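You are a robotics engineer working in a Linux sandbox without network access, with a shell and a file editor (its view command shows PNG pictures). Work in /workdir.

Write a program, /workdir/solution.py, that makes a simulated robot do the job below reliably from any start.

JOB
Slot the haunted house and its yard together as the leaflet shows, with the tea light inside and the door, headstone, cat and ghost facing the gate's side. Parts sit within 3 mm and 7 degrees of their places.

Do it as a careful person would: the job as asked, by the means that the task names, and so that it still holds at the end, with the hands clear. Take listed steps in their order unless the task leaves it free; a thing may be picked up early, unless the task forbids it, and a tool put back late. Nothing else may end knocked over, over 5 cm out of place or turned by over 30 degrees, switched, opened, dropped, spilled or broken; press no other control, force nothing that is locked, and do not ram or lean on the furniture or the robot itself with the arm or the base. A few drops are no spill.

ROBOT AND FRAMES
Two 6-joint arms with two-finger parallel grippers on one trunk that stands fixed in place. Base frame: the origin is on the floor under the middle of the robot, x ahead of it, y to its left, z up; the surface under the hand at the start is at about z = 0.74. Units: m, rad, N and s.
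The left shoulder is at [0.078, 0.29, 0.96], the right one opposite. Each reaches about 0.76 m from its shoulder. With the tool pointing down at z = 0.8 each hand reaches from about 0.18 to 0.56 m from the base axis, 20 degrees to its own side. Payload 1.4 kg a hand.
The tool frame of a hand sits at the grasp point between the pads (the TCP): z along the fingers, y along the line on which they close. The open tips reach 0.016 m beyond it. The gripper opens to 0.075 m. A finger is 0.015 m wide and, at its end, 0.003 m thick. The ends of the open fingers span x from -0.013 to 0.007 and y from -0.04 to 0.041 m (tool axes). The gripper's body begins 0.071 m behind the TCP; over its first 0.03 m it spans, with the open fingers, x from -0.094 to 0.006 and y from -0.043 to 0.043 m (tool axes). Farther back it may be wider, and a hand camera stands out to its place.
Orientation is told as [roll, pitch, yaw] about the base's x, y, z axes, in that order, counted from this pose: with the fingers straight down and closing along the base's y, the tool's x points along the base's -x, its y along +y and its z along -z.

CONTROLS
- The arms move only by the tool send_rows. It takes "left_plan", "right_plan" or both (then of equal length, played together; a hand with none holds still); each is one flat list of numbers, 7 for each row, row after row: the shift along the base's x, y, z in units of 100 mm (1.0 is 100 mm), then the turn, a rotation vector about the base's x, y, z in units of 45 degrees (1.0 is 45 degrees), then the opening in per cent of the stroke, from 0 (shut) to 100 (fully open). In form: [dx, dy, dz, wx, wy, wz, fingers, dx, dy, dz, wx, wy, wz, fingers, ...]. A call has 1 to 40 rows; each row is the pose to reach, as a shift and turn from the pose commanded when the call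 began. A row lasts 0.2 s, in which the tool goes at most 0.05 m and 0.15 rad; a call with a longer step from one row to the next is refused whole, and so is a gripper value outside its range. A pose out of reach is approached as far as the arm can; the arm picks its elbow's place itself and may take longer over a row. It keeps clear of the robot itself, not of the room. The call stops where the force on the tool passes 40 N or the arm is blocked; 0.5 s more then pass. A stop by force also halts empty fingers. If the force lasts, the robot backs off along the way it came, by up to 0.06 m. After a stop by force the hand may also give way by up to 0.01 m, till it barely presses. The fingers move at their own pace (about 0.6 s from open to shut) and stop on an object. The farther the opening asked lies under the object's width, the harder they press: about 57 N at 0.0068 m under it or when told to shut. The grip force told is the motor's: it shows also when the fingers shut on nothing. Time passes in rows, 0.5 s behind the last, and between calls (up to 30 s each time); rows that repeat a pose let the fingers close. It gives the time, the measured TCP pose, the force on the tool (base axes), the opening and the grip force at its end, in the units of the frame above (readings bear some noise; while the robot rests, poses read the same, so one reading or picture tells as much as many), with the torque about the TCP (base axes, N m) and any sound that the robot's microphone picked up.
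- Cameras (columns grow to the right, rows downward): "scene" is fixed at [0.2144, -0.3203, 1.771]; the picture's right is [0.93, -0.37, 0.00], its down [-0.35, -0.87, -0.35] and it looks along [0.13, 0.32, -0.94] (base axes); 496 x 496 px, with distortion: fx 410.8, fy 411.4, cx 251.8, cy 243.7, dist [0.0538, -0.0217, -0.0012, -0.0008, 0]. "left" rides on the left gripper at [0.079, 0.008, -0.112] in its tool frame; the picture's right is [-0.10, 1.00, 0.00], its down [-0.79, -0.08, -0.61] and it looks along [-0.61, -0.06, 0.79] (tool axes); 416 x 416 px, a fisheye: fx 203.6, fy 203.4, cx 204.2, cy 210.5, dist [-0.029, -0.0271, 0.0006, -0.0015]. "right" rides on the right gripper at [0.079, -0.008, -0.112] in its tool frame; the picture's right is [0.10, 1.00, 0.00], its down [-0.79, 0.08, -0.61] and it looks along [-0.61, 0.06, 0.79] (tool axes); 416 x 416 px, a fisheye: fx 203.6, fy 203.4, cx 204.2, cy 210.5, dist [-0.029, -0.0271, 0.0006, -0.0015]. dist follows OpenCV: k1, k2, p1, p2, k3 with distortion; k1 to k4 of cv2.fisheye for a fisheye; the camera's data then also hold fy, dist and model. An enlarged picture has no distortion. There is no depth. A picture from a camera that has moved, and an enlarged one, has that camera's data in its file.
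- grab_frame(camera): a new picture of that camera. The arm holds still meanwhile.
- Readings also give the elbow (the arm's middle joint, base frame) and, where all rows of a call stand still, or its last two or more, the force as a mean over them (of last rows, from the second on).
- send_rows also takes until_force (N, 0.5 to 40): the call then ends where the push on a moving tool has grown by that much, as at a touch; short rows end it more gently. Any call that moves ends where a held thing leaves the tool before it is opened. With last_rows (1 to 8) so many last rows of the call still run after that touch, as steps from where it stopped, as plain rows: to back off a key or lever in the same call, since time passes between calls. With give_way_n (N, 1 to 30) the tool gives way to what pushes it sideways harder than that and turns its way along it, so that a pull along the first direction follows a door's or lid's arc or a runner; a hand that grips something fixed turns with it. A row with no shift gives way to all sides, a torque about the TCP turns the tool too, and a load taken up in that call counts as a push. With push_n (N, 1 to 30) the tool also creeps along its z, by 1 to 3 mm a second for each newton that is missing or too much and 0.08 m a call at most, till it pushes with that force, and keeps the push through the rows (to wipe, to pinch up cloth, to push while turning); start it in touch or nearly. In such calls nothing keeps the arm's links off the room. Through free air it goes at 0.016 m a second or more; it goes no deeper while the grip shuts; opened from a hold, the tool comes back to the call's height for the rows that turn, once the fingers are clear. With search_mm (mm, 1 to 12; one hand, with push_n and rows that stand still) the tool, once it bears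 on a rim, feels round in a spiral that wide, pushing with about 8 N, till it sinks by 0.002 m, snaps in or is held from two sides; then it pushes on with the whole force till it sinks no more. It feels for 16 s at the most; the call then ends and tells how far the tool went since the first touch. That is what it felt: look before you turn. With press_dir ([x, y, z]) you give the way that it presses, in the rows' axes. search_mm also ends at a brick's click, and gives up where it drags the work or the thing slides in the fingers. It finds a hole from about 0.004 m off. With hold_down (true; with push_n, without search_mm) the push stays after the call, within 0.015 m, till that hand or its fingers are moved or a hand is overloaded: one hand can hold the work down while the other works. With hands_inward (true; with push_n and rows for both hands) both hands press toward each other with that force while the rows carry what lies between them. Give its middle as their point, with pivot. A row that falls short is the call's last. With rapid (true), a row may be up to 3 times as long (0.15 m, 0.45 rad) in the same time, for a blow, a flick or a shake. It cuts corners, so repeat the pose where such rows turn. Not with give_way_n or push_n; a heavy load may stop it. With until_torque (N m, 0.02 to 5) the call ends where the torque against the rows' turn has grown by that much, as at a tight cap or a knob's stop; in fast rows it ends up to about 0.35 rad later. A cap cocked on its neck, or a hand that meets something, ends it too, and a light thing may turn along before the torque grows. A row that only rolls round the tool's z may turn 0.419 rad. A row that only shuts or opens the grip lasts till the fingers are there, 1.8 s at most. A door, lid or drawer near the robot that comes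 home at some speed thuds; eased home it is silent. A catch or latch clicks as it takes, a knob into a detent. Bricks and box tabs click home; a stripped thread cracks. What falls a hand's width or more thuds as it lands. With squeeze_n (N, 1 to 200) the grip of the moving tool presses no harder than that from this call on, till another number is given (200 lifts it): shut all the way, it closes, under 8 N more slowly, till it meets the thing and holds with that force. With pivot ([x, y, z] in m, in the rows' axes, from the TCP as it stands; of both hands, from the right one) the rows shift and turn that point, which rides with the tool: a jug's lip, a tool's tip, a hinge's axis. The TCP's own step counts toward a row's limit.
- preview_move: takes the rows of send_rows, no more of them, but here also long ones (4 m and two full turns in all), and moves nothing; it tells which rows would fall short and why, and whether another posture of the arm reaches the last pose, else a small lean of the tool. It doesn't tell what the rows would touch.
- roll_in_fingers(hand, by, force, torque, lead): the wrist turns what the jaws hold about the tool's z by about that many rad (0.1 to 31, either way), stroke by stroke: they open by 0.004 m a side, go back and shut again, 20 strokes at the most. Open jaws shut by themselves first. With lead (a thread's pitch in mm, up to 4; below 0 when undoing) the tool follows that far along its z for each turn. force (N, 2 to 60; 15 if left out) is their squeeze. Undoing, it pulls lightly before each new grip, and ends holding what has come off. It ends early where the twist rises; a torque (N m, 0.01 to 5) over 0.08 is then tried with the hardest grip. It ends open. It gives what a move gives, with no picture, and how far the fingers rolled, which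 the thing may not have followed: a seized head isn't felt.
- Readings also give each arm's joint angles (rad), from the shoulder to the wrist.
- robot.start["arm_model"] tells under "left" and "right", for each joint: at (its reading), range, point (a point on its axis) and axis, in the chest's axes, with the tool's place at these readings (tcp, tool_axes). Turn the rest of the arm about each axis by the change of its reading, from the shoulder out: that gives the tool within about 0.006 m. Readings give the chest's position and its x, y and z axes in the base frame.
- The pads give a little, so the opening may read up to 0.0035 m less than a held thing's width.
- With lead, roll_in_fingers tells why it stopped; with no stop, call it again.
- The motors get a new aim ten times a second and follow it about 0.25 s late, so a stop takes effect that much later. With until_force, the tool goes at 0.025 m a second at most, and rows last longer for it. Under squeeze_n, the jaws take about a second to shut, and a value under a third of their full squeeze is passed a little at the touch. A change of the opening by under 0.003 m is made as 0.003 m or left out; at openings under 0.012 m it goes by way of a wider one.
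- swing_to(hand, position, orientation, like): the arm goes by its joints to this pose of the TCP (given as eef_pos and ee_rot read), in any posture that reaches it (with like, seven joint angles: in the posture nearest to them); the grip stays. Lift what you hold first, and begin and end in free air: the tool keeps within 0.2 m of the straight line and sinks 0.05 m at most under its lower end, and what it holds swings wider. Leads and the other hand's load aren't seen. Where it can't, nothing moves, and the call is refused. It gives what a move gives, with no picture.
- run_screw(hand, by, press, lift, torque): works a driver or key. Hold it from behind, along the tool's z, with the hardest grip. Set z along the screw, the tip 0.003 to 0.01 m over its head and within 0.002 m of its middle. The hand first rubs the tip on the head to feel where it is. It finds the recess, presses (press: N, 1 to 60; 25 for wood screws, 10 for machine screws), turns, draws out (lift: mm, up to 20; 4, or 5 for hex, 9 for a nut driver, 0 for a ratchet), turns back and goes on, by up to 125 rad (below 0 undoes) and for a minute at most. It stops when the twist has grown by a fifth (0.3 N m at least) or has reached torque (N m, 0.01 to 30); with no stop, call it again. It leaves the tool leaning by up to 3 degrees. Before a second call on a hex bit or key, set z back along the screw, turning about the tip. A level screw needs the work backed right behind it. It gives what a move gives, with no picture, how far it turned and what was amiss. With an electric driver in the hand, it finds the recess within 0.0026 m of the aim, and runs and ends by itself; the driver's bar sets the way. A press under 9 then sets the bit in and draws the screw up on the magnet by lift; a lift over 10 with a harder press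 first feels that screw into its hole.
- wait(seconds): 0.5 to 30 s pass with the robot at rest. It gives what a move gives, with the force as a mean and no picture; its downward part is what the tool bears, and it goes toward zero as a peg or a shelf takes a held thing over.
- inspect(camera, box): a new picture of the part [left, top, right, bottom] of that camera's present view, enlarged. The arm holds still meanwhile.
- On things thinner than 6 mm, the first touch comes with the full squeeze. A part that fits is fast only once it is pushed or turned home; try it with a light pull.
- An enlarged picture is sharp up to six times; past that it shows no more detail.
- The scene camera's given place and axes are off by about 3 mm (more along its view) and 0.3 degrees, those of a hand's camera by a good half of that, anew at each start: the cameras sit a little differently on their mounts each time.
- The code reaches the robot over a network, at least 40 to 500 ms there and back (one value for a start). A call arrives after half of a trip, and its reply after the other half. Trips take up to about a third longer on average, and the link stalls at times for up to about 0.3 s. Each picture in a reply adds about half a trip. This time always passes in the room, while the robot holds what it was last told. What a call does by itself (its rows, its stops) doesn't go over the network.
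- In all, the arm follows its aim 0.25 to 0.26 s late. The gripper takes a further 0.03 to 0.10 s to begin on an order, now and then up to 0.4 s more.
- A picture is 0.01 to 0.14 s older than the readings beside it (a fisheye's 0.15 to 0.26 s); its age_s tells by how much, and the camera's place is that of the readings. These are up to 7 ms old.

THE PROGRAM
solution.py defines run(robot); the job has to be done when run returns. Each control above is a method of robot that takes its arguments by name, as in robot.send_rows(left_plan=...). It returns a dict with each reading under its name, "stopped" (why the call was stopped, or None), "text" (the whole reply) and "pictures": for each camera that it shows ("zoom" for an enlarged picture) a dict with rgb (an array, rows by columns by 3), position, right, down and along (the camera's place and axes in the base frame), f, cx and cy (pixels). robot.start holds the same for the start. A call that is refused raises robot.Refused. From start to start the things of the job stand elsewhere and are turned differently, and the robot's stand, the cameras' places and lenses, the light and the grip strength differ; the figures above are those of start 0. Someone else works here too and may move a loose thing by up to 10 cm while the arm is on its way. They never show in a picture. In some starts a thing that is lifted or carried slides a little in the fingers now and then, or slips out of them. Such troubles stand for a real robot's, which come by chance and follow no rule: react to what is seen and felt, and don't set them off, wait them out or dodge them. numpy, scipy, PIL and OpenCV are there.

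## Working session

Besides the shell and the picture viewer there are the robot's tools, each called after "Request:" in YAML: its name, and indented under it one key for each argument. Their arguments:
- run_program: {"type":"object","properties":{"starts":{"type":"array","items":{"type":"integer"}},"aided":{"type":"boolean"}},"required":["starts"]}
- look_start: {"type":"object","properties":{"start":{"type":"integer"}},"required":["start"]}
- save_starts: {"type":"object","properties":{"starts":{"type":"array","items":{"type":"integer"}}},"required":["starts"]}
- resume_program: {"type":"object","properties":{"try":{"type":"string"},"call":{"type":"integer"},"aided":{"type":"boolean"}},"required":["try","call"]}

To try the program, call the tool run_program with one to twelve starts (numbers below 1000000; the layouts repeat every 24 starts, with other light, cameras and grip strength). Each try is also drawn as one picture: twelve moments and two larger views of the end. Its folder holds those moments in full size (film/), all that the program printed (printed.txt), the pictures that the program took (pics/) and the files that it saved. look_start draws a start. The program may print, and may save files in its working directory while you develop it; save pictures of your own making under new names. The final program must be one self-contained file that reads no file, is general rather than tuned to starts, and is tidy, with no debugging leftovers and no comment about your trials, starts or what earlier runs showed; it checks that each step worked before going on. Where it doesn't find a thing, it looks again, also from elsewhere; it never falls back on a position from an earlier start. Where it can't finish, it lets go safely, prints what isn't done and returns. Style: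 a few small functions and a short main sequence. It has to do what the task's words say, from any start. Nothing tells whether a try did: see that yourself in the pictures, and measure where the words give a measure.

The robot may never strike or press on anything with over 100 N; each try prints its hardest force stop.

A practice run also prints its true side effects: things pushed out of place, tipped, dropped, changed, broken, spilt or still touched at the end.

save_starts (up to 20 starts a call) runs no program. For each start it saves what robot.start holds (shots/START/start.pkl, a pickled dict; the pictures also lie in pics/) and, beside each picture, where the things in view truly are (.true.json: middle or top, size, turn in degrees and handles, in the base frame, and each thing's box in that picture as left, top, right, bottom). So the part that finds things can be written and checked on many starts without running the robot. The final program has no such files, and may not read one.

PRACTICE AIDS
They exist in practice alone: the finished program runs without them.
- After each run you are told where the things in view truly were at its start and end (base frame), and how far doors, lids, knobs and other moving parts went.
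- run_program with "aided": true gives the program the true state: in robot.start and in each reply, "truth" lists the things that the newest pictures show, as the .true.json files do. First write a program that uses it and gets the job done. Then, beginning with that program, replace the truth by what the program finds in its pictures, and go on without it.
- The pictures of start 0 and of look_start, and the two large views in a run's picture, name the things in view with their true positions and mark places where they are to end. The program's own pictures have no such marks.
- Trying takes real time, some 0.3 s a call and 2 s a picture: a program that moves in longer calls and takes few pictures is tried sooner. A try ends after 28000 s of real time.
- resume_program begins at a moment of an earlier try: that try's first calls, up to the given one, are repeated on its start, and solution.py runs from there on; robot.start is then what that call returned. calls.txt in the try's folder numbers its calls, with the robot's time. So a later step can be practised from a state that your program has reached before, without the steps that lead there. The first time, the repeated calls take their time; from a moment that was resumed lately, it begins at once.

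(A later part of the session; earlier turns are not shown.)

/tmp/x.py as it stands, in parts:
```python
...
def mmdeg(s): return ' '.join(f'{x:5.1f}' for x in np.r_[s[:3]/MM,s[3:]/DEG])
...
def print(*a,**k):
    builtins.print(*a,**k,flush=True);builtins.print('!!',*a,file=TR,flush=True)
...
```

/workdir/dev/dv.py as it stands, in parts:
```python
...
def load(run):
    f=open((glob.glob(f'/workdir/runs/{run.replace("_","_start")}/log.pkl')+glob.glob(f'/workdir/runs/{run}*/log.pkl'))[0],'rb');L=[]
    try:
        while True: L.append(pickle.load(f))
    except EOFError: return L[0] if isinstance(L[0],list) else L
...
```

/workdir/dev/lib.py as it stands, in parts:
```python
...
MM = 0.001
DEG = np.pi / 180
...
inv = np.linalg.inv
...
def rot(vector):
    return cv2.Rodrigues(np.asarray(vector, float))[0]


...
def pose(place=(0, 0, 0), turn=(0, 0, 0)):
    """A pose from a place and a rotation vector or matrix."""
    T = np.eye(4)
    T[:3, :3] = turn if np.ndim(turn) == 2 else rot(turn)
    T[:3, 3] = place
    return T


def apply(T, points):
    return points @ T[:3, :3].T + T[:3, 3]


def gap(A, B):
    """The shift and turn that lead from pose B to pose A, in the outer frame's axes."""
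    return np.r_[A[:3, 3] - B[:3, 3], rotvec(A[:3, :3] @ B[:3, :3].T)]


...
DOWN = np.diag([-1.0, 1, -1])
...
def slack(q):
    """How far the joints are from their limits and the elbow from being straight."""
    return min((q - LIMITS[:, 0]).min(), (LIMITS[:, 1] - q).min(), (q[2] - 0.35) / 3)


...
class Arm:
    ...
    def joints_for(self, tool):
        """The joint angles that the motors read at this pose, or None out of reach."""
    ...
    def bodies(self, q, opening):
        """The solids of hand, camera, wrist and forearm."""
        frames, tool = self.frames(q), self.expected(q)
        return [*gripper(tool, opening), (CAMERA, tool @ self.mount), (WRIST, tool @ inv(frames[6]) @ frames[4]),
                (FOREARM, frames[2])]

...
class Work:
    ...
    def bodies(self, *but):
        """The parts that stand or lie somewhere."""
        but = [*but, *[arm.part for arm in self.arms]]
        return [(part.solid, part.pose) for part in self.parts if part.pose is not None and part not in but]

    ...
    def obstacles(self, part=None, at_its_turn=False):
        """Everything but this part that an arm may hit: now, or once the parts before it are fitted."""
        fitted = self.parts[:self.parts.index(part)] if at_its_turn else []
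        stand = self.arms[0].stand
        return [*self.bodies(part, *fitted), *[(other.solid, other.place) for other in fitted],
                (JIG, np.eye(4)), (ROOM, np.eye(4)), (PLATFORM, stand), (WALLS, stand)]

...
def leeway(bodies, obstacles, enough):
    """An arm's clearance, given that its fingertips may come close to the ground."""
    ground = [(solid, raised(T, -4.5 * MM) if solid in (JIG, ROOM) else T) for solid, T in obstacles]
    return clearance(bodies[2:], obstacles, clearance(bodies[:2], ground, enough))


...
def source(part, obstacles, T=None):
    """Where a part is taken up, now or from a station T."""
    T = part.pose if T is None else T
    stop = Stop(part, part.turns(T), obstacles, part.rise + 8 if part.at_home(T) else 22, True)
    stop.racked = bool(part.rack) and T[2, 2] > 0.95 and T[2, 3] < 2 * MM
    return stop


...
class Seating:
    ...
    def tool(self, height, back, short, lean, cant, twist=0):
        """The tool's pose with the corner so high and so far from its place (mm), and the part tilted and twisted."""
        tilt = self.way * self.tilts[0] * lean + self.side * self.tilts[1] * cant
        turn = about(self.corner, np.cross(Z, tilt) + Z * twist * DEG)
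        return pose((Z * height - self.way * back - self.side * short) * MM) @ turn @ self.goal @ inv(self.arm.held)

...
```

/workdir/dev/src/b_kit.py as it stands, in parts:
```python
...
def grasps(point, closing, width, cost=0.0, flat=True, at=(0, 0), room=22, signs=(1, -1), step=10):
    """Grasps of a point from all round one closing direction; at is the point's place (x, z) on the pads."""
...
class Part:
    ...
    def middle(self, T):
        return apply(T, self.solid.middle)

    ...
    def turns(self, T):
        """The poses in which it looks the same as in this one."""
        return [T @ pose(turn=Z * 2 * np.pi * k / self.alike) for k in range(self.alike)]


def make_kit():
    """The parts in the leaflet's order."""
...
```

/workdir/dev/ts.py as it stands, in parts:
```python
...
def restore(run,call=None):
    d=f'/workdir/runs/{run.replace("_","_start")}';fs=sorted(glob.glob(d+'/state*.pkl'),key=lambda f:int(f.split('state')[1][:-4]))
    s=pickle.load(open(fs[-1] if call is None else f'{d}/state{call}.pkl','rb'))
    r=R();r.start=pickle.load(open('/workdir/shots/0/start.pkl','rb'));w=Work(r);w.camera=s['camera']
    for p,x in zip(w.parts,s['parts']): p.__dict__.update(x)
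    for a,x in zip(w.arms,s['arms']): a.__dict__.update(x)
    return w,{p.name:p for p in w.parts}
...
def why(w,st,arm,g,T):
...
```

Request:
run_program:
  starts: [35,42,24,30,33,34,39,40]

```text
start 35: the program ran to its end; ended at 2627 s after 905 calls; force stops 0; side effects: none; picture: runs/026_start35/film.png
truly, at the start (base frame, m): door wall middle [0.518, 0.153, 0.802], turned -90.0 degrees; stone gable wall middle [0.518, 0.015, 0.802], turned -90.0 degrees; window wall middle [0.45, 0.153, 0.777], turned -90.0 degrees; window wall middle [0.392, 0.153, 0.777], turned -90.0 degrees; gabled roof middle [0.564, -0.389, 0.782], turned -101.0 degrees; square tower middle [0.624, -0.099, 0.758], turned 118.0 degrees; tower spire middle [0.37, -0.32, 0.779], turned -90.0 degrees; battery tea light middle [0.37, -0.4, 0.767], turned -90.0 degrees; tree trunk middle [0.503, -0.095, 0.798], turned -90.0 degrees; tree top middle [0.5, -0.18, 0.8], turned -90.0 degrees; picket fence middle [0.33, 0.153, 0.768], turned -90.0 degrees; picket fence middle [0.282, 0.153, 0.768], turned -90.0 degrees; yard gate middle [0.235, 0.153, 0.775], turned -90.0 degrees; round headstone middle [0.25, 0.063, 0.77], turned -90.0 degrees; grave cross middle [0.31, 0.063, 0.773], turned -90.0 degrees; little ghost middle [0.43, 0.063, 0.773], turned -90.0 degrees
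truly, at the end (base frame, m): door wall middle [0.348, -0.105, 0.807], turned -90.0 degrees; stone gable wall middle [0.408, -0.105, 0.807], turned -90.0 degrees; window wall middle [0.378, -0.067, 0.79], turned 0.0 degrees; window wall middle [0.378, -0.142, 0.79], turned -180.0 degrees; gabled roof middle [0.377, -0.105, 0.844], turned -90.0 degrees; square tower middle [0.385, -0.199, 0.808], turned 90.0 degrees; tower spire middle [0.384, -0.196, 0.895], turned -180.0 degrees; battery tea light middle [0.377, -0.104, 0.771], turned -60.0 degrees; tree trunk middle [0.381, -0.015, 0.802], turned -90.0 degrees; tree top middle [0.382, -0.015, 0.813], turned 0.0 degrees; picket fence middle [0.262, -0.033, 0.772], turned -90.0 degrees; picket fence middle [0.262, -0.176, 0.772], turned -90.0 degrees; yard gate middle [0.261, -0.105, 0.779], turned -90.0 degrees; round headstone middle [0.307, -0.012, 0.775], turned -90.0 degrees; grave cross middle [0.301, -0.056, 0.778], turned -90.0 degrees; little ghost middle [0.31, -0.221, 0.777], turned -90.0 degrees
tower: the tower is not where it was
tower: the tower can't be taken so
real 1852s cpu 300s

start 42: the program ran to its end; ended at 1813 s after 558 calls; force stops 0; side effects: none; picture: runs/026_start42/film.png
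truly, at the start (base frame, m): door wall middle [0.518, 0.303, 0.802], turned -90.0 degrees; stone gable wall middle [0.518, 0.165, 0.802], turned -90.0 degrees; window wall middle [0.45, 0.303, 0.777], turned -90.0 degrees; window wall middle [0.392, 0.303, 0.777], turned -90.0 degrees; gabled roof middle [0.535, -0.161, 0.78], turned -41.0 degrees; square tower middle [0.622, 0.043, 0.758], turned -73.0 degrees; tower spire middle [0.365, -0.137, 0.779], turned -150.0 degrees; battery tea light middle [0.405, -0.256, 0.767], turned 5.0 degrees; tree trunk middle [0.502, 0.055, 0.798], turned -90.0 degrees; tree top middle [0.5, -0.03, 0.8], turned -90.0 degrees; picket fence middle [0.33, 0.303, 0.768], turned -90.0 degrees; picket fence middle [0.282, 0.303, 0.768], turned -90.0 degrees; yard gate middle [0.235, 0.303, 0.775], turned -90.0 degrees; round headstone middle [0.25, 0.213, 0.77], turned -90.0 degrees; grave cross middle [0.31, 0.213, 0.773], turned -90.0 degrees; little ghost middle [0.43, 0.213, 0.773], turned -90.0 degrees
truly, at the end (base frame, m): door wall middle [0.348, 0.045, 0.807], turned -90.0 degrees; stone gable wall middle [0.408, 0.046, 0.807], turned -90.0 degrees; window wall middle [0.378, 0.084, 0.79], turned -180.0 degrees; window wall middle [0.378, 0.008, 0.79], turned -180.0 degrees; gabled roof middle [0.377, 0.046, 0.844], turned -90.0 degrees; square tower middle [0.385, -0.049, 0.808], turned -90.0 degrees; tower spire middle [0.385, -0.049, 0.888], turned -90.0 degrees; battery tea light middle [0.378, 0.046, 0.771], turned 155.0 degrees; tree trunk middle [0.382, 0.136, 0.802], turned -90.0 degrees; tree top middle [0.382, 0.136, 0.813], turned 0.0 degrees; picket fence middle [0.262, 0.118, 0.772], turned -90.0 degrees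; picket fence middle [0.261, -0.026, 0.772], turned -90.0 degrees; yard gate middle [0.262, 0.046, 0.779], turned -90.0 degrees; round headstone middle [0.308, 0.138, 0.775], turned -90.0 degrees; grave cross middle [0.302, 0.093, 0.778], turned -90.0 degrees; little ghost middle [0.31, -0.07, 0.777], turned -90.0 degrees
GIVE UP orange pumpkin
real 1161s cpu 207s

start 24: the program ran to its end; ended at 1568 s after 542 calls; force stops 0; side effects: none; picture: runs/026_start24/film.png
truly, at the start (base frame, m): door wall middle [0.518, 0.203, 0.802], turned -90.0 degrees; stone gable wall middle [0.518, 0.065, 0.802], turned -90.0 degrees; window wall middle [0.45, 0.203, 0.777], turned -90.0 degrees; window wall middle [0.392, 0.203, 0.777], turned -90.0 degrees; gabled roof middle [0.501, -0.323, 0.784], turned 77.0 degrees; square tower middle [0.532, -0.208, 0.804], turned -108.0 degrees; tower spire middle [0.37, -0.27, 0.779], turned -90.0 degrees; battery tea light middle [0.37, -0.35, 0.767], turned -90.0 degrees; tree trunk middle [0.502, -0.045, 0.798], turned -90.0 degrees; tree top middle [0.5, -0.13, 0.8], turned -90.0 degrees; picket fence middle [0.33, 0.203, 0.768], turned -90.0 degrees; picket fence middle [0.282, 0.203, 0.768], turned -90.0 degrees; yard gate middle [0.235, 0.203, 0.775], turned -90.0 degrees; round headstone middle [0.25, 0.113, 0.77], turned -90.0 degrees; grave cross middle [0.31, 0.113, 0.773], turned -90.0 degrees; little ghost middle [0.43, 0.113, 0.773], turned -90.0 degrees
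truly, at the end (base frame, m): door wall middle [0.347, -0.055, 0.807], turned -90.0 degrees; stone gable wall middle [0.406, -0.055, 0.807], turned -90.0 degrees; window wall middle [0.377, -0.017, 0.79], turned 0.0 degrees; window wall middle [0.377, -0.093, 0.79], turned 0.0 degrees; gabled roof middle [0.375, -0.055, 0.844], turned 90.0 degrees; square tower middle [0.384, -0.15, 0.808], turned -90.0 degrees; tower spire middle [0.384, -0.15, 0.888], turned -90.0 degrees; battery tea light middle [0.376, -0.056, 0.771], turned -30.0 degrees; tree trunk middle [0.381, 0.034, 0.802], turned -90.0 degrees; tree top middle [0.381, 0.034, 0.813], turned -180.0 degrees; picket fence middle [0.261, 0.016, 0.772], turned -90.0 degrees; picket fence middle [0.261, -0.128, 0.772], turned -90.0 degrees; yard gate middle [0.261, -0.056, 0.779], turned -90.0 degrees; round headstone middle [0.307, 0.036, 0.775], turned -90.0 degrees; grave cross middle [0.3, -0.008, 0.778], turned -90.0 degrees; little ghost middle [0.309, -0.172, 0.777], turned -90.0 degrees
real 1033s cpu 147s

start 30: the program ran to its end; ended at 1639 s after 578 calls; force stops 0; side effects: none; picture: runs/026_start30/film.png
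truly, at the start (base frame, m): door wall middle [0.518, 0.253, 0.802], turned -90.0 degrees; stone gable wall middle [0.518, 0.115, 0.802], turned -90.0 degrees; window wall middle [0.45, 0.253, 0.777], turned -90.0 degrees; window wall middle [0.392, 0.253, 0.777], turned -90.0 degrees; gabled roof middle [0.23, -0.305, 0.78], turned -178.0 degrees; square tower middle [0.338, -0.393, 0.796], turned -12.0 degrees; tower spire middle [0.393, -0.227, 0.779], turned 178.0 degrees; battery tea light middle [0.37, -0.3, 0.767], turned -90.0 degrees; tree trunk middle [0.503, 0.005, 0.798], turned -90.0 degrees; tree top middle [0.5, -0.08, 0.8], turned -90.0 degrees; picket fence middle [0.33, 0.253, 0.768], turned -90.0 degrees; picket fence middle [0.282, 0.253, 0.768], turned -90.0 degrees; yard gate middle [0.235, 0.253, 0.775], turned -90.0 degrees; round headstone middle [0.25, 0.163, 0.77], turned -90.0 degrees; grave cross middle [0.31, 0.163, 0.773], turned -90.0 degrees; little ghost middle [0.43, 0.163, 0.773], turned -90.0 degrees
truly, at the end (base frame, m): door wall middle [0.348, -0.005, 0.807], turned -90.0 degrees; stone gable wall middle [0.407, -0.005, 0.807], turned -90.0 degrees; window wall middle [0.378, 0.033, 0.79], turned 0.0 degrees; window wall middle [0.378, -0.043, 0.79], turned 0.0 degrees; gabled roof middle [0.378, -0.005, 0.844], turned -90.0 degrees; square tower middle [0.385, -0.1, 0.808], turned -180.0 degrees; tower spire middle [0.385, -0.1, 0.888], turned -180.0 degrees; battery tea light middle [0.378, -0.005, 0.771], turned -60.0 degrees; tree trunk middle [0.382, 0.084, 0.802], turned -90.0 degrees; tree top middle [0.382, 0.084, 0.813], turned 180.0 degrees; picket fence middle [0.261, 0.067, 0.772], turned -90.0 degrees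; picket fence middle [0.261, -0.077, 0.772], turned -90.0 degrees; yard gate middle [0.261, -0.005, 0.779], turned -90.0 degrees; round headstone middle [0.307, 0.087, 0.775], turned -90.0 degrees; grave cross middle [0.302, 0.043, 0.778], turned -90.0 degrees; little ghost middle [0.31, -0.121, 0.777], turned -90.0 degrees
real 1108s cpu 178s

start 33: the program ran to its end; ended at 1658 s after 553 calls; force stops 0; side effects: none; picture: runs/026_start33/film.png
truly, at the start (base frame, m): door wall middle [0.568, 0.253, 0.802], turned -90.0 degrees; stone gable wall middle [0.568, 0.115, 0.802], turned -90.0 degrees; window wall middle [0.5, 0.253, 0.777], turned -90.0 degrees; window wall middle [0.442, 0.253, 0.777], turned -90.0 degrees; gabled roof middle [0.629, -0.208, 0.78], turned 83.0 degrees; square tower middle [0.521, -0.372, 0.796], turned 23.0 degrees; tower spire middle [0.401, -0.193, 0.779], turned 104.0 degrees; battery tea light middle [0.42, -0.3, 0.767], turned -90.0 degrees; tree trunk middle [0.553, 0.005, 0.798], turned -90.0 degrees; tree top middle [0.55, -0.08, 0.8], turned -90.0 degrees; picket fence middle [0.38, 0.253, 0.768], turned -90.0 degrees; picket fence middle [0.332, 0.253, 0.768], turned -90.0 degrees; yard gate middle [0.285, 0.253, 0.775], turned -90.0 degrees; round headstone middle [0.3, 0.163, 0.77], turned -90.0 degrees; grave cross middle [0.36, 0.163, 0.773], turned -90.0 degrees; little ghost middle [0.48, 0.163, 0.773], turned -90.0 degrees
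truly, at the end (base frame, m): door wall middle [0.398, -0.005, 0.807], turned -90.0 degrees; stone gable wall middle [0.458, -0.005, 0.807], turned -90.0 degrees; window wall middle [0.428, 0.033, 0.79], turned 0.0 degrees; window wall middle [0.428, -0.043, 0.79], turned 0.0 degrees; gabled roof middle [0.427, -0.005, 0.844], turned 90.0 degrees; square tower middle [0.434, -0.099, 0.808], turned 0.0 degrees; tower spire middle [0.434, -0.099, 0.888], turned 180.0 degrees; battery tea light middle [0.427, -0.005, 0.771], turned 1.0 degrees; tree trunk middle [0.432, 0.085, 0.802], turned -90.0 degrees; tree top middle [0.432, 0.085, 0.813], turned -180.0 degrees; picket fence middle [0.312, 0.067, 0.772], turned -90.0 degrees; picket fence middle [0.311, -0.077, 0.772], turned -90.0 degrees; yard gate middle [0.312, -0.005, 0.779], turned -90.0 degrees; round headstone middle [0.357, 0.087, 0.775], turned -90.0 degrees; grave cross middle [0.352, 0.043, 0.778], turned -90.0 degrees; little ghost middle [0.36, -0.121, 0.777], turned -90.0 degrees
orange pumpkin: the orange pumpkin is not where it was
orange pumpkin: the orange pumpkin is not where it was
real 1236s cpu 325s

start 34: the program ran to its end; ended at 1497 s after 537 calls; force stops 0; side effects: none; picture: runs/026_start34/film.png
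truly, at the start (base frame, m): door wall middle [0.568, 0.253, 0.802], turned -90.0 degrees; stone gable wall middle [0.568, 0.115, 0.802], turned -90.0 degrees; window wall middle [0.5, 0.253, 0.777], turned -90.0 degrees; window wall middle [0.442, 0.253, 0.777], turned -90.0 degrees; gabled roof middle [0.621, -0.271, 0.78], turned 121.0 degrees; square tower middle [0.653, -0.098, 0.796], turned -30.0 degrees; tower spire middle [0.408, -0.198, 0.779], turned -166.0 degrees; battery tea light middle [0.459, -0.293, 0.767], turned -18.0 degrees; tree trunk middle [0.552, 0.005, 0.798], turned -90.0 degrees; tree top middle [0.55, -0.08, 0.8], turned -90.0 degrees; picket fence middle [0.38, 0.253, 0.768], turned -90.0 degrees; picket fence middle [0.332, 0.253, 0.768], turned -90.0 degrees; yard gate middle [0.285, 0.253, 0.775], turned -90.0 degrees; round headstone middle [0.3, 0.163, 0.77], turned -90.0 degrees; grave cross middle [0.36, 0.163, 0.773], turned -90.0 degrees; little ghost middle [0.48, 0.163, 0.773], turned -90.0 degrees
truly, at the end (base frame, m): door wall middle [0.397, -0.004, 0.807], turned -90.0 degrees; stone gable wall middle [0.457, -0.004, 0.807], turned -90.0 degrees; window wall middle [0.427, 0.034, 0.79], turned 0.0 degrees; window wall middle [0.428, -0.042, 0.79], turned 0.0 degrees; gabled roof middle [0.427, -0.004, 0.844], turned 90.0 degrees; square tower middle [0.434, -0.099, 0.808], turned -90.0 degrees; tower spire middle [0.434, -0.099, 0.888], turned 180.0 degrees; battery tea light middle [0.427, -0.005, 0.771], turned -78.0 degrees; tree trunk middle [0.431, 0.085, 0.802], turned -90.0 degrees; tree top middle [0.432, 0.085, 0.813], turned -180.0 degrees; picket fence middle [0.311, 0.067, 0.772], turned -90.0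 degrees; picket fence middle [0.311, -0.077, 0.772], turned -90.0 degrees; yard gate middle [0.311, -0.005, 0.779], turned -90.0 degrees; round headstone middle [0.357, 0.087, 0.775], turned -90.0 degrees; grave cross middle [0.351, 0.043, 0.778], turned -90.0 degrees; little ghost middle [0.359, -0.12, 0.777], turned -90.0 degrees
real 961s cpu 136s

start 39: the program ran to its end; ended at 1533 s after 538 calls; force stops 0; side effects: none; picture: runs/026_start39/film.png
truly, at the start (base frame, m): door wall middle [0.568, 0.253, 0.802], turned -90.0 degrees; stone gable wall middle [0.568, 0.115, 0.802], turned -90.0 degrees; window wall middle [0.5, 0.253, 0.777], turned -90.0 degrees; window wall middle [0.442, 0.253, 0.777], turned -90.0 degrees; gabled roof middle [0.526, -0.222, 0.784], turned -13.0 degrees; square tower middle [0.584, -0.043, 0.804], turned -93.0 degrees; tower spire middle [0.422, -0.241, 0.779], turned -90.0 degrees; battery tea light middle [0.42, -0.3, 0.767], turned -90.0 degrees; tree trunk middle [0.553, 0.005, 0.798], turned -90.0 degrees; tree top middle [0.55, -0.08, 0.8], turned -90.0 degrees; picket fence middle [0.38, 0.253, 0.768], turned -90.0 degrees; picket fence middle [0.332, 0.253, 0.768], turned -90.0 degrees; yard gate middle [0.285, 0.253, 0.775], turned -90.0 degrees; round headstone middle [0.3, 0.163, 0.77], turned -90.0 degrees; grave cross middle [0.36, 0.163, 0.773], turned -90.0 degrees; little ghost middle [0.48, 0.163, 0.773], turned -90.0 degrees
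truly, at the end (base frame, m): door wall middle [0.398, -0.005, 0.807], turned -90.0 degrees; stone gable wall middle [0.458, -0.005, 0.807], turned -90.0 degrees; window wall middle [0.428, 0.034, 0.79], turned 0.0 degrees; window wall middle [0.428, -0.043, 0.79], turned 0.0 degrees; gabled roof middle [0.426, -0.005, 0.844], turned -90.0 degrees; square tower middle [0.435, -0.099, 0.808], turned -90.0 degrees; tower spire middle [0.435, -0.098, 0.888], turned -90.0 degrees; battery tea light middle [0.427, -0.005, 0.771], turned -90.0 degrees; tree trunk middle [0.432, 0.085, 0.802], turned -90.0 degrees; tree top middle [0.432, 0.085, 0.813], turned -180.0 degrees; picket fence middle [0.312, 0.067, 0.772], turned -90.0 degrees; picket fence middle [0.312, -0.077, 0.772], turned -90.0 degrees; yard gate middle [0.312, -0.005, 0.779], turned -90.0 degrees; round headstone middle [0.358, 0.088, 0.775], turned -90.0 degrees; grave cross middle [0.352, 0.043, 0.778], turned -90.0 degrees; little ghost middle [0.36, -0.12, 0.777], turned -91.0 degrees
real 959s cpu 124s

start 40: the program ran to its end; ended at 1626 s after 581 calls; force stops 0; side effects: none; picture: runs/026_start40/film.png
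truly, at the start (base frame, m): door wall middle [0.568, 0.253, 0.802], turned -90.0 degrees; stone gable wall middle [0.568, 0.115, 0.802], turned -90.0 degrees; window wall middle [0.5, 0.253, 0.777], turned -90.0 degrees; window wall middle [0.442, 0.253, 0.777], turned -90.0 degrees; gabled roof middle [0.581, -0.278, 0.784], turned -66.0 degrees; square tower middle [0.619, -0.174, 0.796], turned -176.0 degrees; tower spire middle [0.42, -0.22, 0.779], turned -90.0 degrees; battery tea light middle [0.48, -0.262, 0.767], turned 35.0 degrees; tree trunk middle [0.552, 0.005, 0.798], turned -90.0 degrees; tree top middle [0.55, -0.08, 0.8], turned -90.0 degrees; picket fence middle [0.38, 0.253, 0.768], turned -90.0 degrees; picket fence middle [0.332, 0.253, 0.768], turned -90.0 degrees; yard gate middle [0.285, 0.253, 0.775], turned -90.0 degrees; round headstone middle [0.3, 0.163, 0.77], turned -90.0 degrees; grave cross middle [0.36, 0.163, 0.773], turned -90.0 degrees; little ghost middle [0.48, 0.163, 0.773], turned -90.0 degrees
truly, at the end (base frame, m): door wall middle [0.398, -0.004, 0.807], turned -90.0 degrees; stone gable wall middle [0.457, -0.004, 0.807], turned -90.0 degrees; window wall middle [0.428, 0.034, 0.79], turned 0.0 degrees; window wall middle [0.428, -0.042, 0.79], turned 0.0 degrees; gabled roof middle [0.426, -0.004, 0.844], turned -90.0 degrees; square tower middle [0.435, -0.099, 0.808], turned -180.0 degrees; tower spire middle [0.435, -0.099, 0.888], turned -90.0 degrees; battery tea light middle [0.428, -0.005, 0.771], turned 94.0 degrees; tree trunk middle [0.431, 0.085, 0.802], turned -90.0 degrees; tree top middle [0.432, 0.084, 0.813], turned -180.0 degrees; picket fence middle [0.312, 0.067, 0.772], turned -90.0 degrees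; picket fence middle [0.312, -0.077, 0.772], turned -90.0 degrees; yard gate middle [0.312, -0.005, 0.779], turned -90.0 degrees; round headstone middle [0.357, 0.087, 0.775], turned -90.0 degrees; grave cross middle [0.352, 0.043, 0.778], turned -90.0 degrees; little ghost middle [0.36, -0.121, 0.777], turned -90.0 degrees
orange pumpkin: the orange pumpkin is not where it was
real 1041s cpu 153s
```

```bash
cd /workdir/dev; grep -E "MOVE|!!|spot.*tower|after" ../runs/026_start35/trace.txt | cut -c1-150 | head -50; echo; grep -E "MOVE|!!|spot.*pump" ../runs/026_start42/trace.txt | cut -c1-150 | grep -E "pump|!!|tower"
```

```text
  13 c9 spot  #2 part=tower score=0.86 at=246,-2,18
 181 c39 spot  #12 part=tower score=0.85 at=284,16,10
 220 c39 MOVE  part=tree top arm=right cost=2.3 z=0,0,-1 at=0,0,88 w=4 to=-78,91,4
 304 c59 MOVE  part=tower arm=right cost=10 z=0.9,0,0.4 at=-11,0,7 w=36 to=140,-129,18
!! tower: the tower is not where it was
 347 c64 spot  #19 part=tower score=0.56 at=285,16,10
 348 c65 spot  #20 part=tower score=0.49 at=228,88,18
 348 c66 spot  #21 part=tower score=0.12 at=160,546,18
 349 c67 spot  #22 part=tower score=0.049 at=164,420,18
 350 c68 spot  #23 part=tower score=0.17 at=216,354,18
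 351 c69 spot  #24 part=tower score=0.097 at=-10,578,18
 370 c69 MOVE  part=tower arm=right cost=5.1 z=-0.9,0,-0.5 at=5,0,93 w=36 to=-80,-285,0
!! tower: the tower can't be taken so
 509 c78 MOVE  part=orange pumpkin arm=right cost=4.1 z=-0.2,0,-1 at=2,0,28 w=29 to=85,-285,0
 537 c95 MOVE  part=tea light arm=right cost=0.98 z=0,0,-1 at=1,0,26 w=36 to=38,10,4
 559 c116 after   0.1   0.1   0.1  -0.2   0.2   0.0 #42 cam 1.00 0.2 found=0.88
 562 c116 MOVE  part=stone gable arm=right cost=1.3 z=0,0.5,-0.9 at=0,0,85 w=4 to=68,10,4
 587 c136 after   0.2   0.0  -0.2  -0.0  -0.0  -0.0 #47 cam 0.89 0.6 found=0.92
 595 c136 MOVE  part=tower arm=right cost=2.8 z=-0.6,0,-0.8 at=4,0,45 w=36 to=-80,-285,0
 618 c152 MOVE  part=door wall arm=left cost=0.8 z=0,-0.3,-0.9 at=0,0,85 w=4 to=8,10,4
 647 c176 after   0.1  -0.1   0.1  -0.1   0.1   0.0 #55 cam 0.97 0.6 found=0.93
 651 c176 MOVE  part=right window wall arm=right cost=2.8 z=0,-0.5,-0.9 at=0,0,66 w=4 to=38,-28,13
 701 c219 after   0.0  -0.2  -0.4  -0.1  -0.1   0.3 #60 cam 0.96 0.1 found=0.91
 703 c219 MOVE  part=left window wall arm=left cost=1.9 z=0,-0.4,-0.9 at=0,0,66 w=4 to=38,48,13
 737 c249 after  -0.1  -0.1  -0.4   0.1  -0.3  -0.6 #65 cam 0.96 0.9 found=0.94
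 744 c255 MOVE  part=roof arm=right cost=0.47 z=0.5,0,-0.9 at=-5,0,74 w=5 to=38,10,59
 767 c275 after  -2.6   0.1  -0.8   0.2  -0.2  -0.3 #73 cam 0.93 0.4 found=0.85
 767 c275 MOVE  part=roof arm=right cost=0.099 z=0,0,-1 at=0,0,75 w=5 to=38,10,59
 793 c295 after  -0.2  -0.2  -0.9   0.3  -0.1   0.1 #79 cam 0.93 0.3 found=0.82
 793 c295 MOVE  part=tower arm=right cost=0.065 z=0,0,-1 at=0,0,96 w=36 to=45,-84,4
 823 c316 after   0.0   0.1  -0.6  -0.1  -0.1  -0.2 #85 cam 0.93 0.5 found=0.67
 828 c319 MOVE  part=spire arm=right cost=1.6 z=0,0,-1 at=0,0,24 w=44 to=45,-84,108
1062 c436 MOVE  part=spire arm=right cost=2 z=0.3,0,-0.9 at=-4,0,23 w=44 to=45,-84,108
1284 c556 MOVE  part=spire arm=right cost=2.1 z=-0.3,0,-0.9 at=4,0,23 w=44 to=45,-84,108
1431 c635 after  -0.7   1.0  -1.6  -1.8  -0.4   0.0 #144 cam 0.95 0.8 found=0.76
1431 c635 MOVE  part=trunk arm=right cost=0.38 z=0,-0.3,-0.9 at=0,0,66 w=4 to=42,100,4
1496 c668 after   0.2  -0.0  -0.8   0.2   0.2   0.0 #151 cam 0.92 0.7 found=0.82
1498 c668 MOVE  part=tree top arm=right cost=2 z=0,0.2,-1 at=0,0,100 w=4 to=42,100,13
1529 c692 after   0.0  -0.5   0.5  -0.5  -0.0  -0.2 #156 cam 0.90 0.2 found=0.59
1530 c692 MOVE  part=ghost arm=right cost=1.9 z=0,0.3,-0.9 at=0,0,38 w=4 to=-30,-106,4
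1558 c713 after  -0.1   0.0   1.0  -0.1   0.5   1.3 #161 cam 0.92 0.6 found=0.88
1559 c713 MOVE  part=cat arm=left cost=2.8 z=0,-0.6,-0.8 at=0,0,46 w=4 to=-38,16,4
1598 c738 after  -0.1   0.0  -0.3   0.0   0.4  -0.7 #166 cam 0.98 0.2 found=0.77
1599 c738 MOVE  part=cross arm=right cost=0.76 z=0,0,-1 at=0,0,40 w=4 to=-38,58,4
1630 c762 after  -0.1  -0.0   0.1  -0.0   0.2  -0.0 #171 cam 0.98 0.5 found=0.57
1630 c762 MOVE  part=headstone arm=right cost=0.34 z=0,0,-1 at=0,0,36 w=4 to=-32,102,4
1655 c782 after  -0.0  -0.0   0.1   0.0   0.0  -0.3 #176 cam 0.94 0.3 found=0.95
1658 c782 MOVE  part=orange pumpkin arm=right cost=3.7 z=0.8,0,-0.6 at=-7,0,25 w=29 to=-36,-28,5
1694 c804 after  -0.1   0.0   0.2   0.0  -0.4  -0.0 #182 cam 0.90 0.6 found=0.59
1694 c804 MOVE  part=yellow pumpkin arm=right cost=1.4 z=0.2,0,-1 at=-2,0,27 w=24 to=-38,-66,5

  19 c13 spot  #5 part=orange pumpkin score=0.61 at=-154,-324,14
  20 c14 spot  #6 part=orange pumpkin score=0.65 at=-156,-302,14
  22 c15 spot  #7 part=orange pumpkin score=0.61 at=-152,-346,14
  24 c16 spot  #8 part=yellow pumpkin score=0.72 at=-122,-210,12
 149 c39 MOVE  part=tower arm=left cost=11 z=0.9,0,0.5 at=-11,0,6 w=36 to=-53,-237,18
 318 c75 spot  #19 part=orange pumpkin score=0.57 at=-155,-332,7
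 320 c76 spot  #20 part=orange pumpkin score=0.58 at=-150,-322,14
 322 c77 spot  #21 part=orange pumpkin score=0.54 at=-160,-342,14
 323 c78 spot  #22 part=orange pumpkin score=0.6 at=-146,-300,14
 630 c256 MOVE  part=tower arm=right cost=1.4 z=0.8,0,-0.6 at=-5,0,94 w=36 to=45,-84,4
!! GIVE UP orange pumpkin
1009 c461 spot  #108 part=yellow pumpkin score=0.72 at=-123,-202,15
1010 c461 MOVE  part=yellow pumpkin arm=right cost=1.2 z=0,0,-1 at=0,0,27 w=24 to=-38,-66,5
!! real 1161s cpu 207s
```

```bash
cd /workdir/dev; cat st.py | head -30; python3 st.py 026 | cut -c1-900
```

```text
"""per move: seconds, stages, tries (hover), grip width, min found"""
import sys,re,glob
for d in sorted(glob.glob(f'/workdir/runs/{sys.argv[1]}_start*')):
    out=[];cur=None
    for l in open(d+'/trace.txt'):
        if ' MOVE ' in l:
            cur=dict(n=re.search('part=(.*) arm',l)[1],st=0,hv=0,w=re.search(r' w=(\S+)',l)[1],f=[],t=int(l.split()[0]),a=re.search('arm=(.)',l)[1],x='');out.append(cur)
        elif cur and not l.startswith('!!') and len(l.split())>2:
            k=l.split()[2]
            cur['st']+=k=='stage';cur['hv']+=k=='hover'
            if k in('pre','hold','after'):
                f=float(re.search(r'found=(\S+)',l)[1])
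                if f<.6: cur['x']+=f'{k[0]}{f:.1f}'
            if k=='after': cur['ok']=1
    ab=lambda n:''.join(w[0] for w in n.split()[:-1])+n.split()[-1][:4]
    print(d.split('start')[-1],' '.join(f"{ab(c['n'])}{'' if c.get('ok') else '!'}:{c['st']}"+(f"x{c['hv']}" if c['hv']>1 else '')+(f"({c['x']})" if c['x'] else '') for c in out))
24 ypump!:0(h0.5) tligh:7 sgabl:8 dwall:8 rwwall:15 lwwall:16 roof:5 towe:8 spir:7 trun:5(h0.6) ttop:9(h0.6) ghos:6 cat:6 cros:7 head:7 opump:8(h0.5h0.5) ypump:7(a0.6) gate:7 rfenc:8(h0.4h0.3h0.5) lfenc:7(h0.6h0.6a0.5)
30 towe!:0 ghos!:6 tligh:5 sgabl:4 dwall:7 rwwall:18 lwwall:20 roof:5 towe:6 spir:5 trun:5(h0.2) ttop:29 ghos:5 cat:6 cros:6 head:6 opump:11(h0.5h0.5) ypump:6(h0.6) gate:6 rfenc:6 lfenc:7
33 ghos!:4 opump!:0(p0.2) opump!:0(p0.5p0.5h0.4) opump!:0(p0.4) tligh:4 sgabl:4 dwall:6 rwwall:13 lwwall:13 roof:5 towe:7 spir:5 trun:5 ttop:7(h0.5) ghos:6 cat:6 cros:5 head:5 opump:9(p0.6h0.5h0.5h0.5a0.6) ypump:6(h0.6a0.6) gate:6 rfenc:5 lfenc:6
34 ghos!:6 tligh:6 sgabl:4 dwall:5 rwwall:15 lwwall:16 roof:5 towe:7 spir:5 trun:5 ttop:7(h0.4a0.6) ghos:6 cat:9x2 cros:6 head:6 opump:7(h0.5h0.5h0.5a0.6) ypump:6(h0.6h0.6h0.5) gate:6 rfenc:6(h0.6h0.5h0.6) lfenc:6
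35 ttop!:5 towe!:0(p0.1) towe!:0(p0.5) opump!:0(p0.6) tligh:6 sgabl:5 towe!:0(p0.5p0.6) dwall:6 rwwall:24 lwwall:12 roof:5 roof:5 towe:6 spir!:76x8 spir!:79x8 spir:50x5 trun:14x2(h0.5h0.6) ttop:9(a0.6) ghos:6 cat:7 cros:5(a0.6) head:5 opump:5(h0.6a0.6) ypump:6(h0.6) gate:6 rfenc:7(h0.4) lfenc:5
39 ghos!:6 tligh:5 sgabl:4 dwall:4 rwwall:16 lwwall:15 roof:5 towe:7 spir:5 trun:4 ttop:8 ghos:7 cat:6 cros:6 head:6 opump:7(h0.6h0.5h0.6a0.6) ypump:6(h0.5h0.6) gate:7 rfenc:5(h0.6) lfenc:6(h0.6a0.5)
40 ghos!:5 tligh:6 sgabl:4 dwall:8 rwwall:12 lwwall:14 roof:5 towe:7 spir:5 trun:4 ttop:22(h0.6) ghos:10 cat:8 cros:5 head:7 opump!:0(p0.5p0.5h0.4) opump!:0(p0.2) opump:6(h0.6h0.5h0.5a0.6) ypump:7(h0.6) gate:6 rfenc:6(h0.6h0.6) lfenc:7
42 towe!:0 ghos!:5 tligh:6 sgabl:8x2 dwall:5 rwwall:18 lwwall:20 roof:5 towe:5 spir:4 trun:5 ttop:31 ghos:10x2 cat:6 cros:5 head:7 ypump:6 gate:5 rfenc:5 lfenc:6
```

```bash
cd /workdir/dev; sed -n '/tree top arm=right cost=2.3/,/c95 MOVE/p' ../runs/026_start35/trace.txt | grep -v stage | cut -c1-150; python3 m.py 026_35:12 18 19 25 26 85
```

```text
 220 c39 MOVE  part=tree top arm=right cost=2.3 z=0,0,-1 at=0,0,88 w=4 to=-78,91,4
 227 c41 pre    -0.2  -0.3   0.0   0.0   0.1  -0.1 #13 cam 0.94 1.9 found=0.78
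 232 c45 grip   -0.2   0.2  -0.2   0.1   0.0   0.3 width=4
 233 c46 lift   -0.7  -0.4  -3.9  -0.3   0.2   0.1 width=4
 243 c49 hold   -0.6   0.6  -0.1  -0.0  -0.3   0.0 #14 cam 0.94 2.2 found=0.75 width=0.0035
 245 c51 hold   -0.4   0.7  -0.1  -0.1  -0.2   0.0 #15 cam 0.96 0.6 found=0.76 width=0.0035
 245 c51 hover   0.5   0.5   0.4   0.1  -0.2  -0.2 way=-1,0,0 side=-0,-1,0 tilt=10,0
 258 c57 slid?   6.6  -0.1  -3.9   0.1   5.6   0.1 found=0.71 was=0.68
 258 c57 hold   -0.4   0.0  -0.3   0.4  -0.1   0.1 #16 cam 0.96 0.9 found=0.68 width=0.0035
 258 c57 end     0.4  -0.7   0.4  -0.1  -0.1   0.3
 304 c59 MOVE  part=tower arm=right cost=10 z=0.9,0,0.4 at=-11,0,7 w=36 to=140,-129,18
 311 c61 pre     4.7  -5.4   0.2  -0.0  -0.0   8.4 #17 cam 0.90 1.5 found=0.14
!! tower: the tower is not where it was
 346 c63 wide  #18 cam 0.87 0.4
 347 c64 spot  #19 part=tower score=0.56 at=285,16,10
 348 c65 spot  #20 part=tower score=0.49 at=228,88,18
 348 c66 spot  #21 part=tower score=0.12 at=160,546,18
 349 c67 spot  #22 part=tower score=0.049 at=164,420,18
 350 c68 spot  #23 part=tower score=0.17 at=216,354,18
 351 c69 spot  #24 part=tower score=0.097 at=-10,578,18
 370 c69 MOVE  part=tower arm=right cost=5.1 z=-0.9,0,-0.5 at=5,0,93 w=36 to=-80,-285,0
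 374 c71 pre    -3.5  -0.9  -0.8  -0.1   0.4   0.9 #25 cam 0.96 1.5 found=0.52
!! tower: the tower can't be taken so
 434 c73 wide  #26 cam 0.88 1.8
 435 c74 spot  #27 part=orange pumpkin score=0.57 at=-128,-49,11
 436 c75 spot  #28 part=orange pumpkin score=0.59 at=-126,-46,14
 438 c76 spot  #29 part=orange pumpkin score=0.55 at=-104,-48,14
 439 c77 spot  #30 part=orange pumpkin score=0.54 at=-124,-24,14
 441 c78 spot  #31 part=orange pumpkin score=0.61 at=-124,-68,14
 509 c78 MOVE  part=orange pumpkin arm=right cost=4.1 z=-0.2,0,-1 at=2,0,28 w=29 to=85,-285,0
 515 c80 pre    -0.6  -0.9   0.7   0.0  -0.0   0.0 #32 cam 0.96 2.2 found=0.58
 516 c82 pre    -0.2  -0.1   0.1   0.0  -0.0  -0.0 #33 cam 0.94 0.6 found=0.65
 518 c84 grip    0.2   0.1  -0.0   0.1   0.2   0.0 width=29
 519 c85 lift    0.3  -0.3  -2.0  -0.3   0.4   0.1 width=29
 524 c88 slid?  -0.7   1.0  -0.7  -0.5  -2.5   0.1 found=0.72 was=0.7
 524 c88 hold   -0.7   0.9  -0.3  -0.4  -2.2   0.2 #34 cam 1.00 1.2 found=0.7 width=0.029
 526 c90 end    -0.1   0.3   1.9   0.1  -0.1  -0.0
 535 c94 wide  #35 cam 0.89 0.9
 536 c95 spot  #36 part=tea light score=0.92 at=30,-285,19
 537 c95 MOVE  part=tea light arm=right cost=0.98 z=0,0,-1 at=1,0,26 w=36 to=38,10,4
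```

View /workdir/dev/a.png

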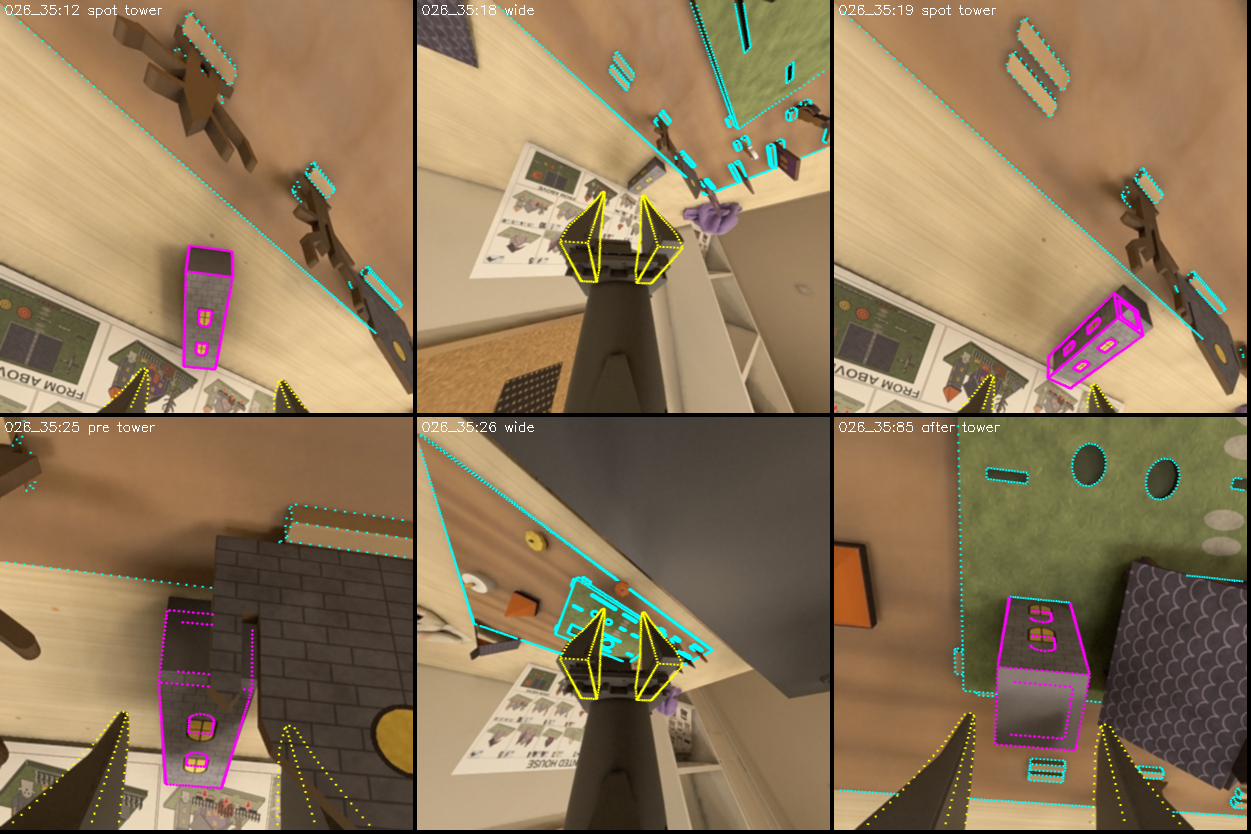

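```bash
cd /workdir/dev; cat > t.py <<'E'
from ts import *
w,P=restore('026_42');p=P['orange pumpkin']
L=load('026_42');T=L[22]['T'];print(T, p.pose is None)
p.pose=T;p.done=False;p.place=make_kit()[14].place
print('base of part',apply(inv(w.arms[0].stand),p.middle(T)))
for i in (5,6,7,19,20,21,22): print(i,mmdeg(gap(L[i]['T'],np.eye(4))),L[i]['T'][2,2])
st=source(p,w.obstacles(p))
import collections
arm=w.arms[1]
for g in p.grasps[:14]:
    print(np.round(g.tool[:3,2],2),[why(w,st,arm,g,U) for U in p.turns(T)][::2])
E
timeout 100 python3 t.py; python3 m.py 026_42:5 18 19 22 026_35:32 34
```

```text
[[-0.49   0.011 -0.872 -0.14 ]
 [ 0.058 -0.997 -0.045 -0.333]
 [-0.87  -0.072  0.488 -0.001]
 [ 0.     0.     0.     1.   ]] False
base of part [ 0.184 -0.299  0.755]
5 -139.48 -331.45  -1.15  94.42   8.66 -148.76 0.4228158852379311
6 -139.44 -330.41  -0.54  94.51   8.32 -148.39 0.42029803766730167
7 -139.53 -332.48  -1.74  94.39   8.36 -148.53 0.42208190815165725
19 -139.41 -332.87  -0.49  88.96   1.15 -149.22 0.47708002214743356
20 -140.89 -335.40  -1.98  90.00   1.96 -153.61 0.48883555822926406
21 -139.93 -333.23  -0.99 -89.90  -5.77 154.25 0.4913736489529621
22 -140.08 -333.23  -1.27 -90.11  -6.09 153.93 0.4879375152061979
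[ 0.  0. -1.] ['at:lim0', 'back:lim0', 'at:lim2', 'at:lim5', 'at:lim2', "(-34.9, 'cam', 'plat')"]
[ 0.17  0.   -0.98] ['at:lim0', 'back:lim0', 'back:lim0', 'at:lim5', 'at:lim5', 'back:lim0']
[-0.17  0.   -0.98] ['at:lim0', "(-52.8, 'fore', 'wall')", 'at:lim2', 'at:lim1', 'at:lim2', "(-35.0, 'cam', 'plat')"]
[ 0.34  0.   -0.94] ['at:lim0', 'at:lim2', 'at:lim5', 'up', 'at:lim5', 'at:lim2']
[-0.34  0.   -0.94] ['up', "(-75.6, 'fore', 'wall')", "(-35.0, 'cam', 'plat')", 'at:lim1', 'at:lim2', "(-35.0, 'palm', 'plat')"]
[ 0.5   0.   -0.87] ['at:lim2', 'at:lim2', 'up', 'up', 'up', 'at:lim2']
[-0.5   0.   -0.87] ['up', 'up', "(-35.0, 'cam', 'plat')", 'at:lim2', "(-35.0, 'cam', 'plat')", 'up']
[ 0.64  0.   -0.77] ['at:lim5', 'at:lim5', 'up', 'up', 'up', 'at:lim5']
[-0.64  0.   -0.77] ['up', 'up', "(-35.0, 'cam', 'plat')", 'at:lim2', "(-34.9, 'cam', 'plat')", 'up']
[ 0.77  0.   -0.64] ['at:lim5', 'at:lim5', 'up', 'up', 'up', 'at:lim5']
[-0.77  0.   -0.64] ['up', 'up', "(-35.0, 'cam', 'plat')", "(-34.9, 'cam', 'plat')", "(-34.9, 'cam', 'plat')", 'up']
[ 0.87  0.   -0.5 ] ['at:lim5', 'at:lim5', 'up', 'up', 'up', 'at:lim5']
[-0.87  0.   -0.5 ] ['up', 'up', "(-34.8, 'cam', 'plat')", "(-31.8, 'cam', 'plat')", "(-34.9, 'cam', 'plat')", 'up']
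[ 0.94  0.   -0.34] ['at:lim5', 'at:lim5', 'up', 'up', 'up', 'at:lim5']
```

View /workdir/dev/a.png

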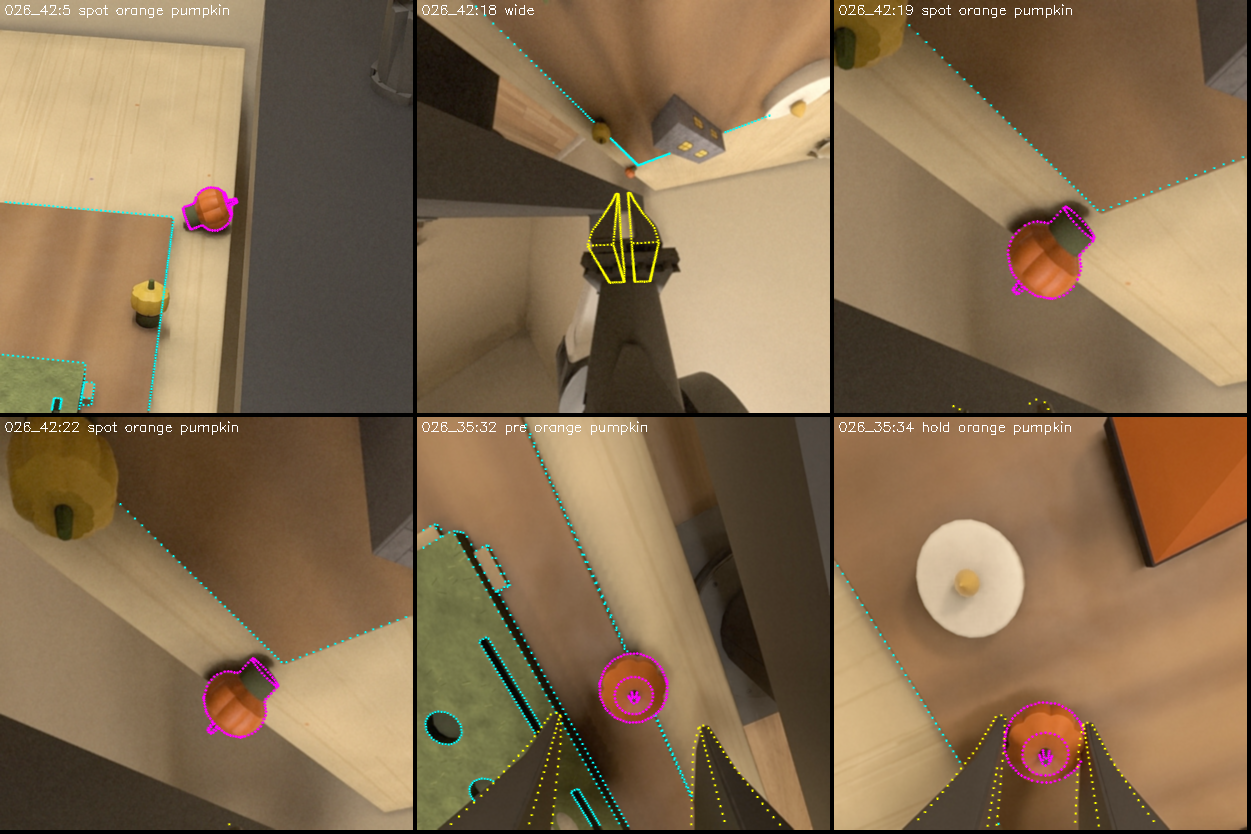

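```bash
cd /workdir/dev; cat > t.py <<'E'
from ts import *
w,P=restore('026_42');p=P['orange pumpkin']
L=load('026_42');T=L[22]['T']
p.pose=T;p.done=False;p.place=make_kit()[14].place
st=source(p,w.obstacles(p));c=apply(T,Z*19*MM);ax=T[:3,2]
res=[]
for arm in w.arms:
  for hd in range(-180,180,10):
    for lean in range(-70,71,10):
      for roll in range(-40,41,10):
        R=rot(Z*hd*DEG)@rot(X*roll*DEG)@rot(Y*lean*DEG)@DOWN
        tool=pose(c,R)@pose(-Z*9*MM)
        q=arm.joints_for(tool)
        if q is None or slack(q)<0: continue
        skew=np.degrees(np.arcsin(abs(R[:,1]@ax)))
        if skew>50: continue
        room=leeway(arm.bodies(q,.051),st.obstacles,.02)
        if room>0: res.append((round(room*1000,1),arm.name,hd,lean,roll,round(skew),round(slack(q),2)))
res.sort(reverse=True)
print(len(res))
for lim in (6,15,25,35,50):
    print(lim,[r for r in res if r[5]<=lim][:6])
E
timeout 300 python3 t.py
```

```text
11
6 []
15 []
25 [(np.float64(0.6), 'right', -20, 40, 0, 20, np.float64(0.61)), (np.float64(0.3), 'right', 20, 30, 20, 24, np.float64(0.63))]
35 [(np.float64(1.3), 'right', -30, 40, 0, 28, np.float64(0.61)), (np.float64(1.1), 'right', 30, 30, 10, 28, np.float64(0.65)), (np.float64(0.6), 'right', -20, 40, 0, 20, np.float64(0.61)), (np.float64(0.5), 'right', 30, 30, 20, 33, np.float64(0.63)), (np.float64(0.3), 'right', 20, 30, 20, 24, np.float64(0.63))]
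50 [(np.float64(5.8), 'right', 50, 30, 10, 46, np.float64(0.67)), (np.float64(5.5), 'right', 40, 30, 10, 37, np.float64(0.66)), (np.float64(1.9), 'right', 40, 20, 20, 41, np.float64(0.68)), (np.float64(1.3), 'right', -30, 40, 0, 28, np.float64(0.61)), (np.float64(1.1), 'right', 30, 30, 10, 28, np.float64(0.65)), (np.float64(0.8), 'right', 40, 30, 20, 41, np.float64(0.64))]
```

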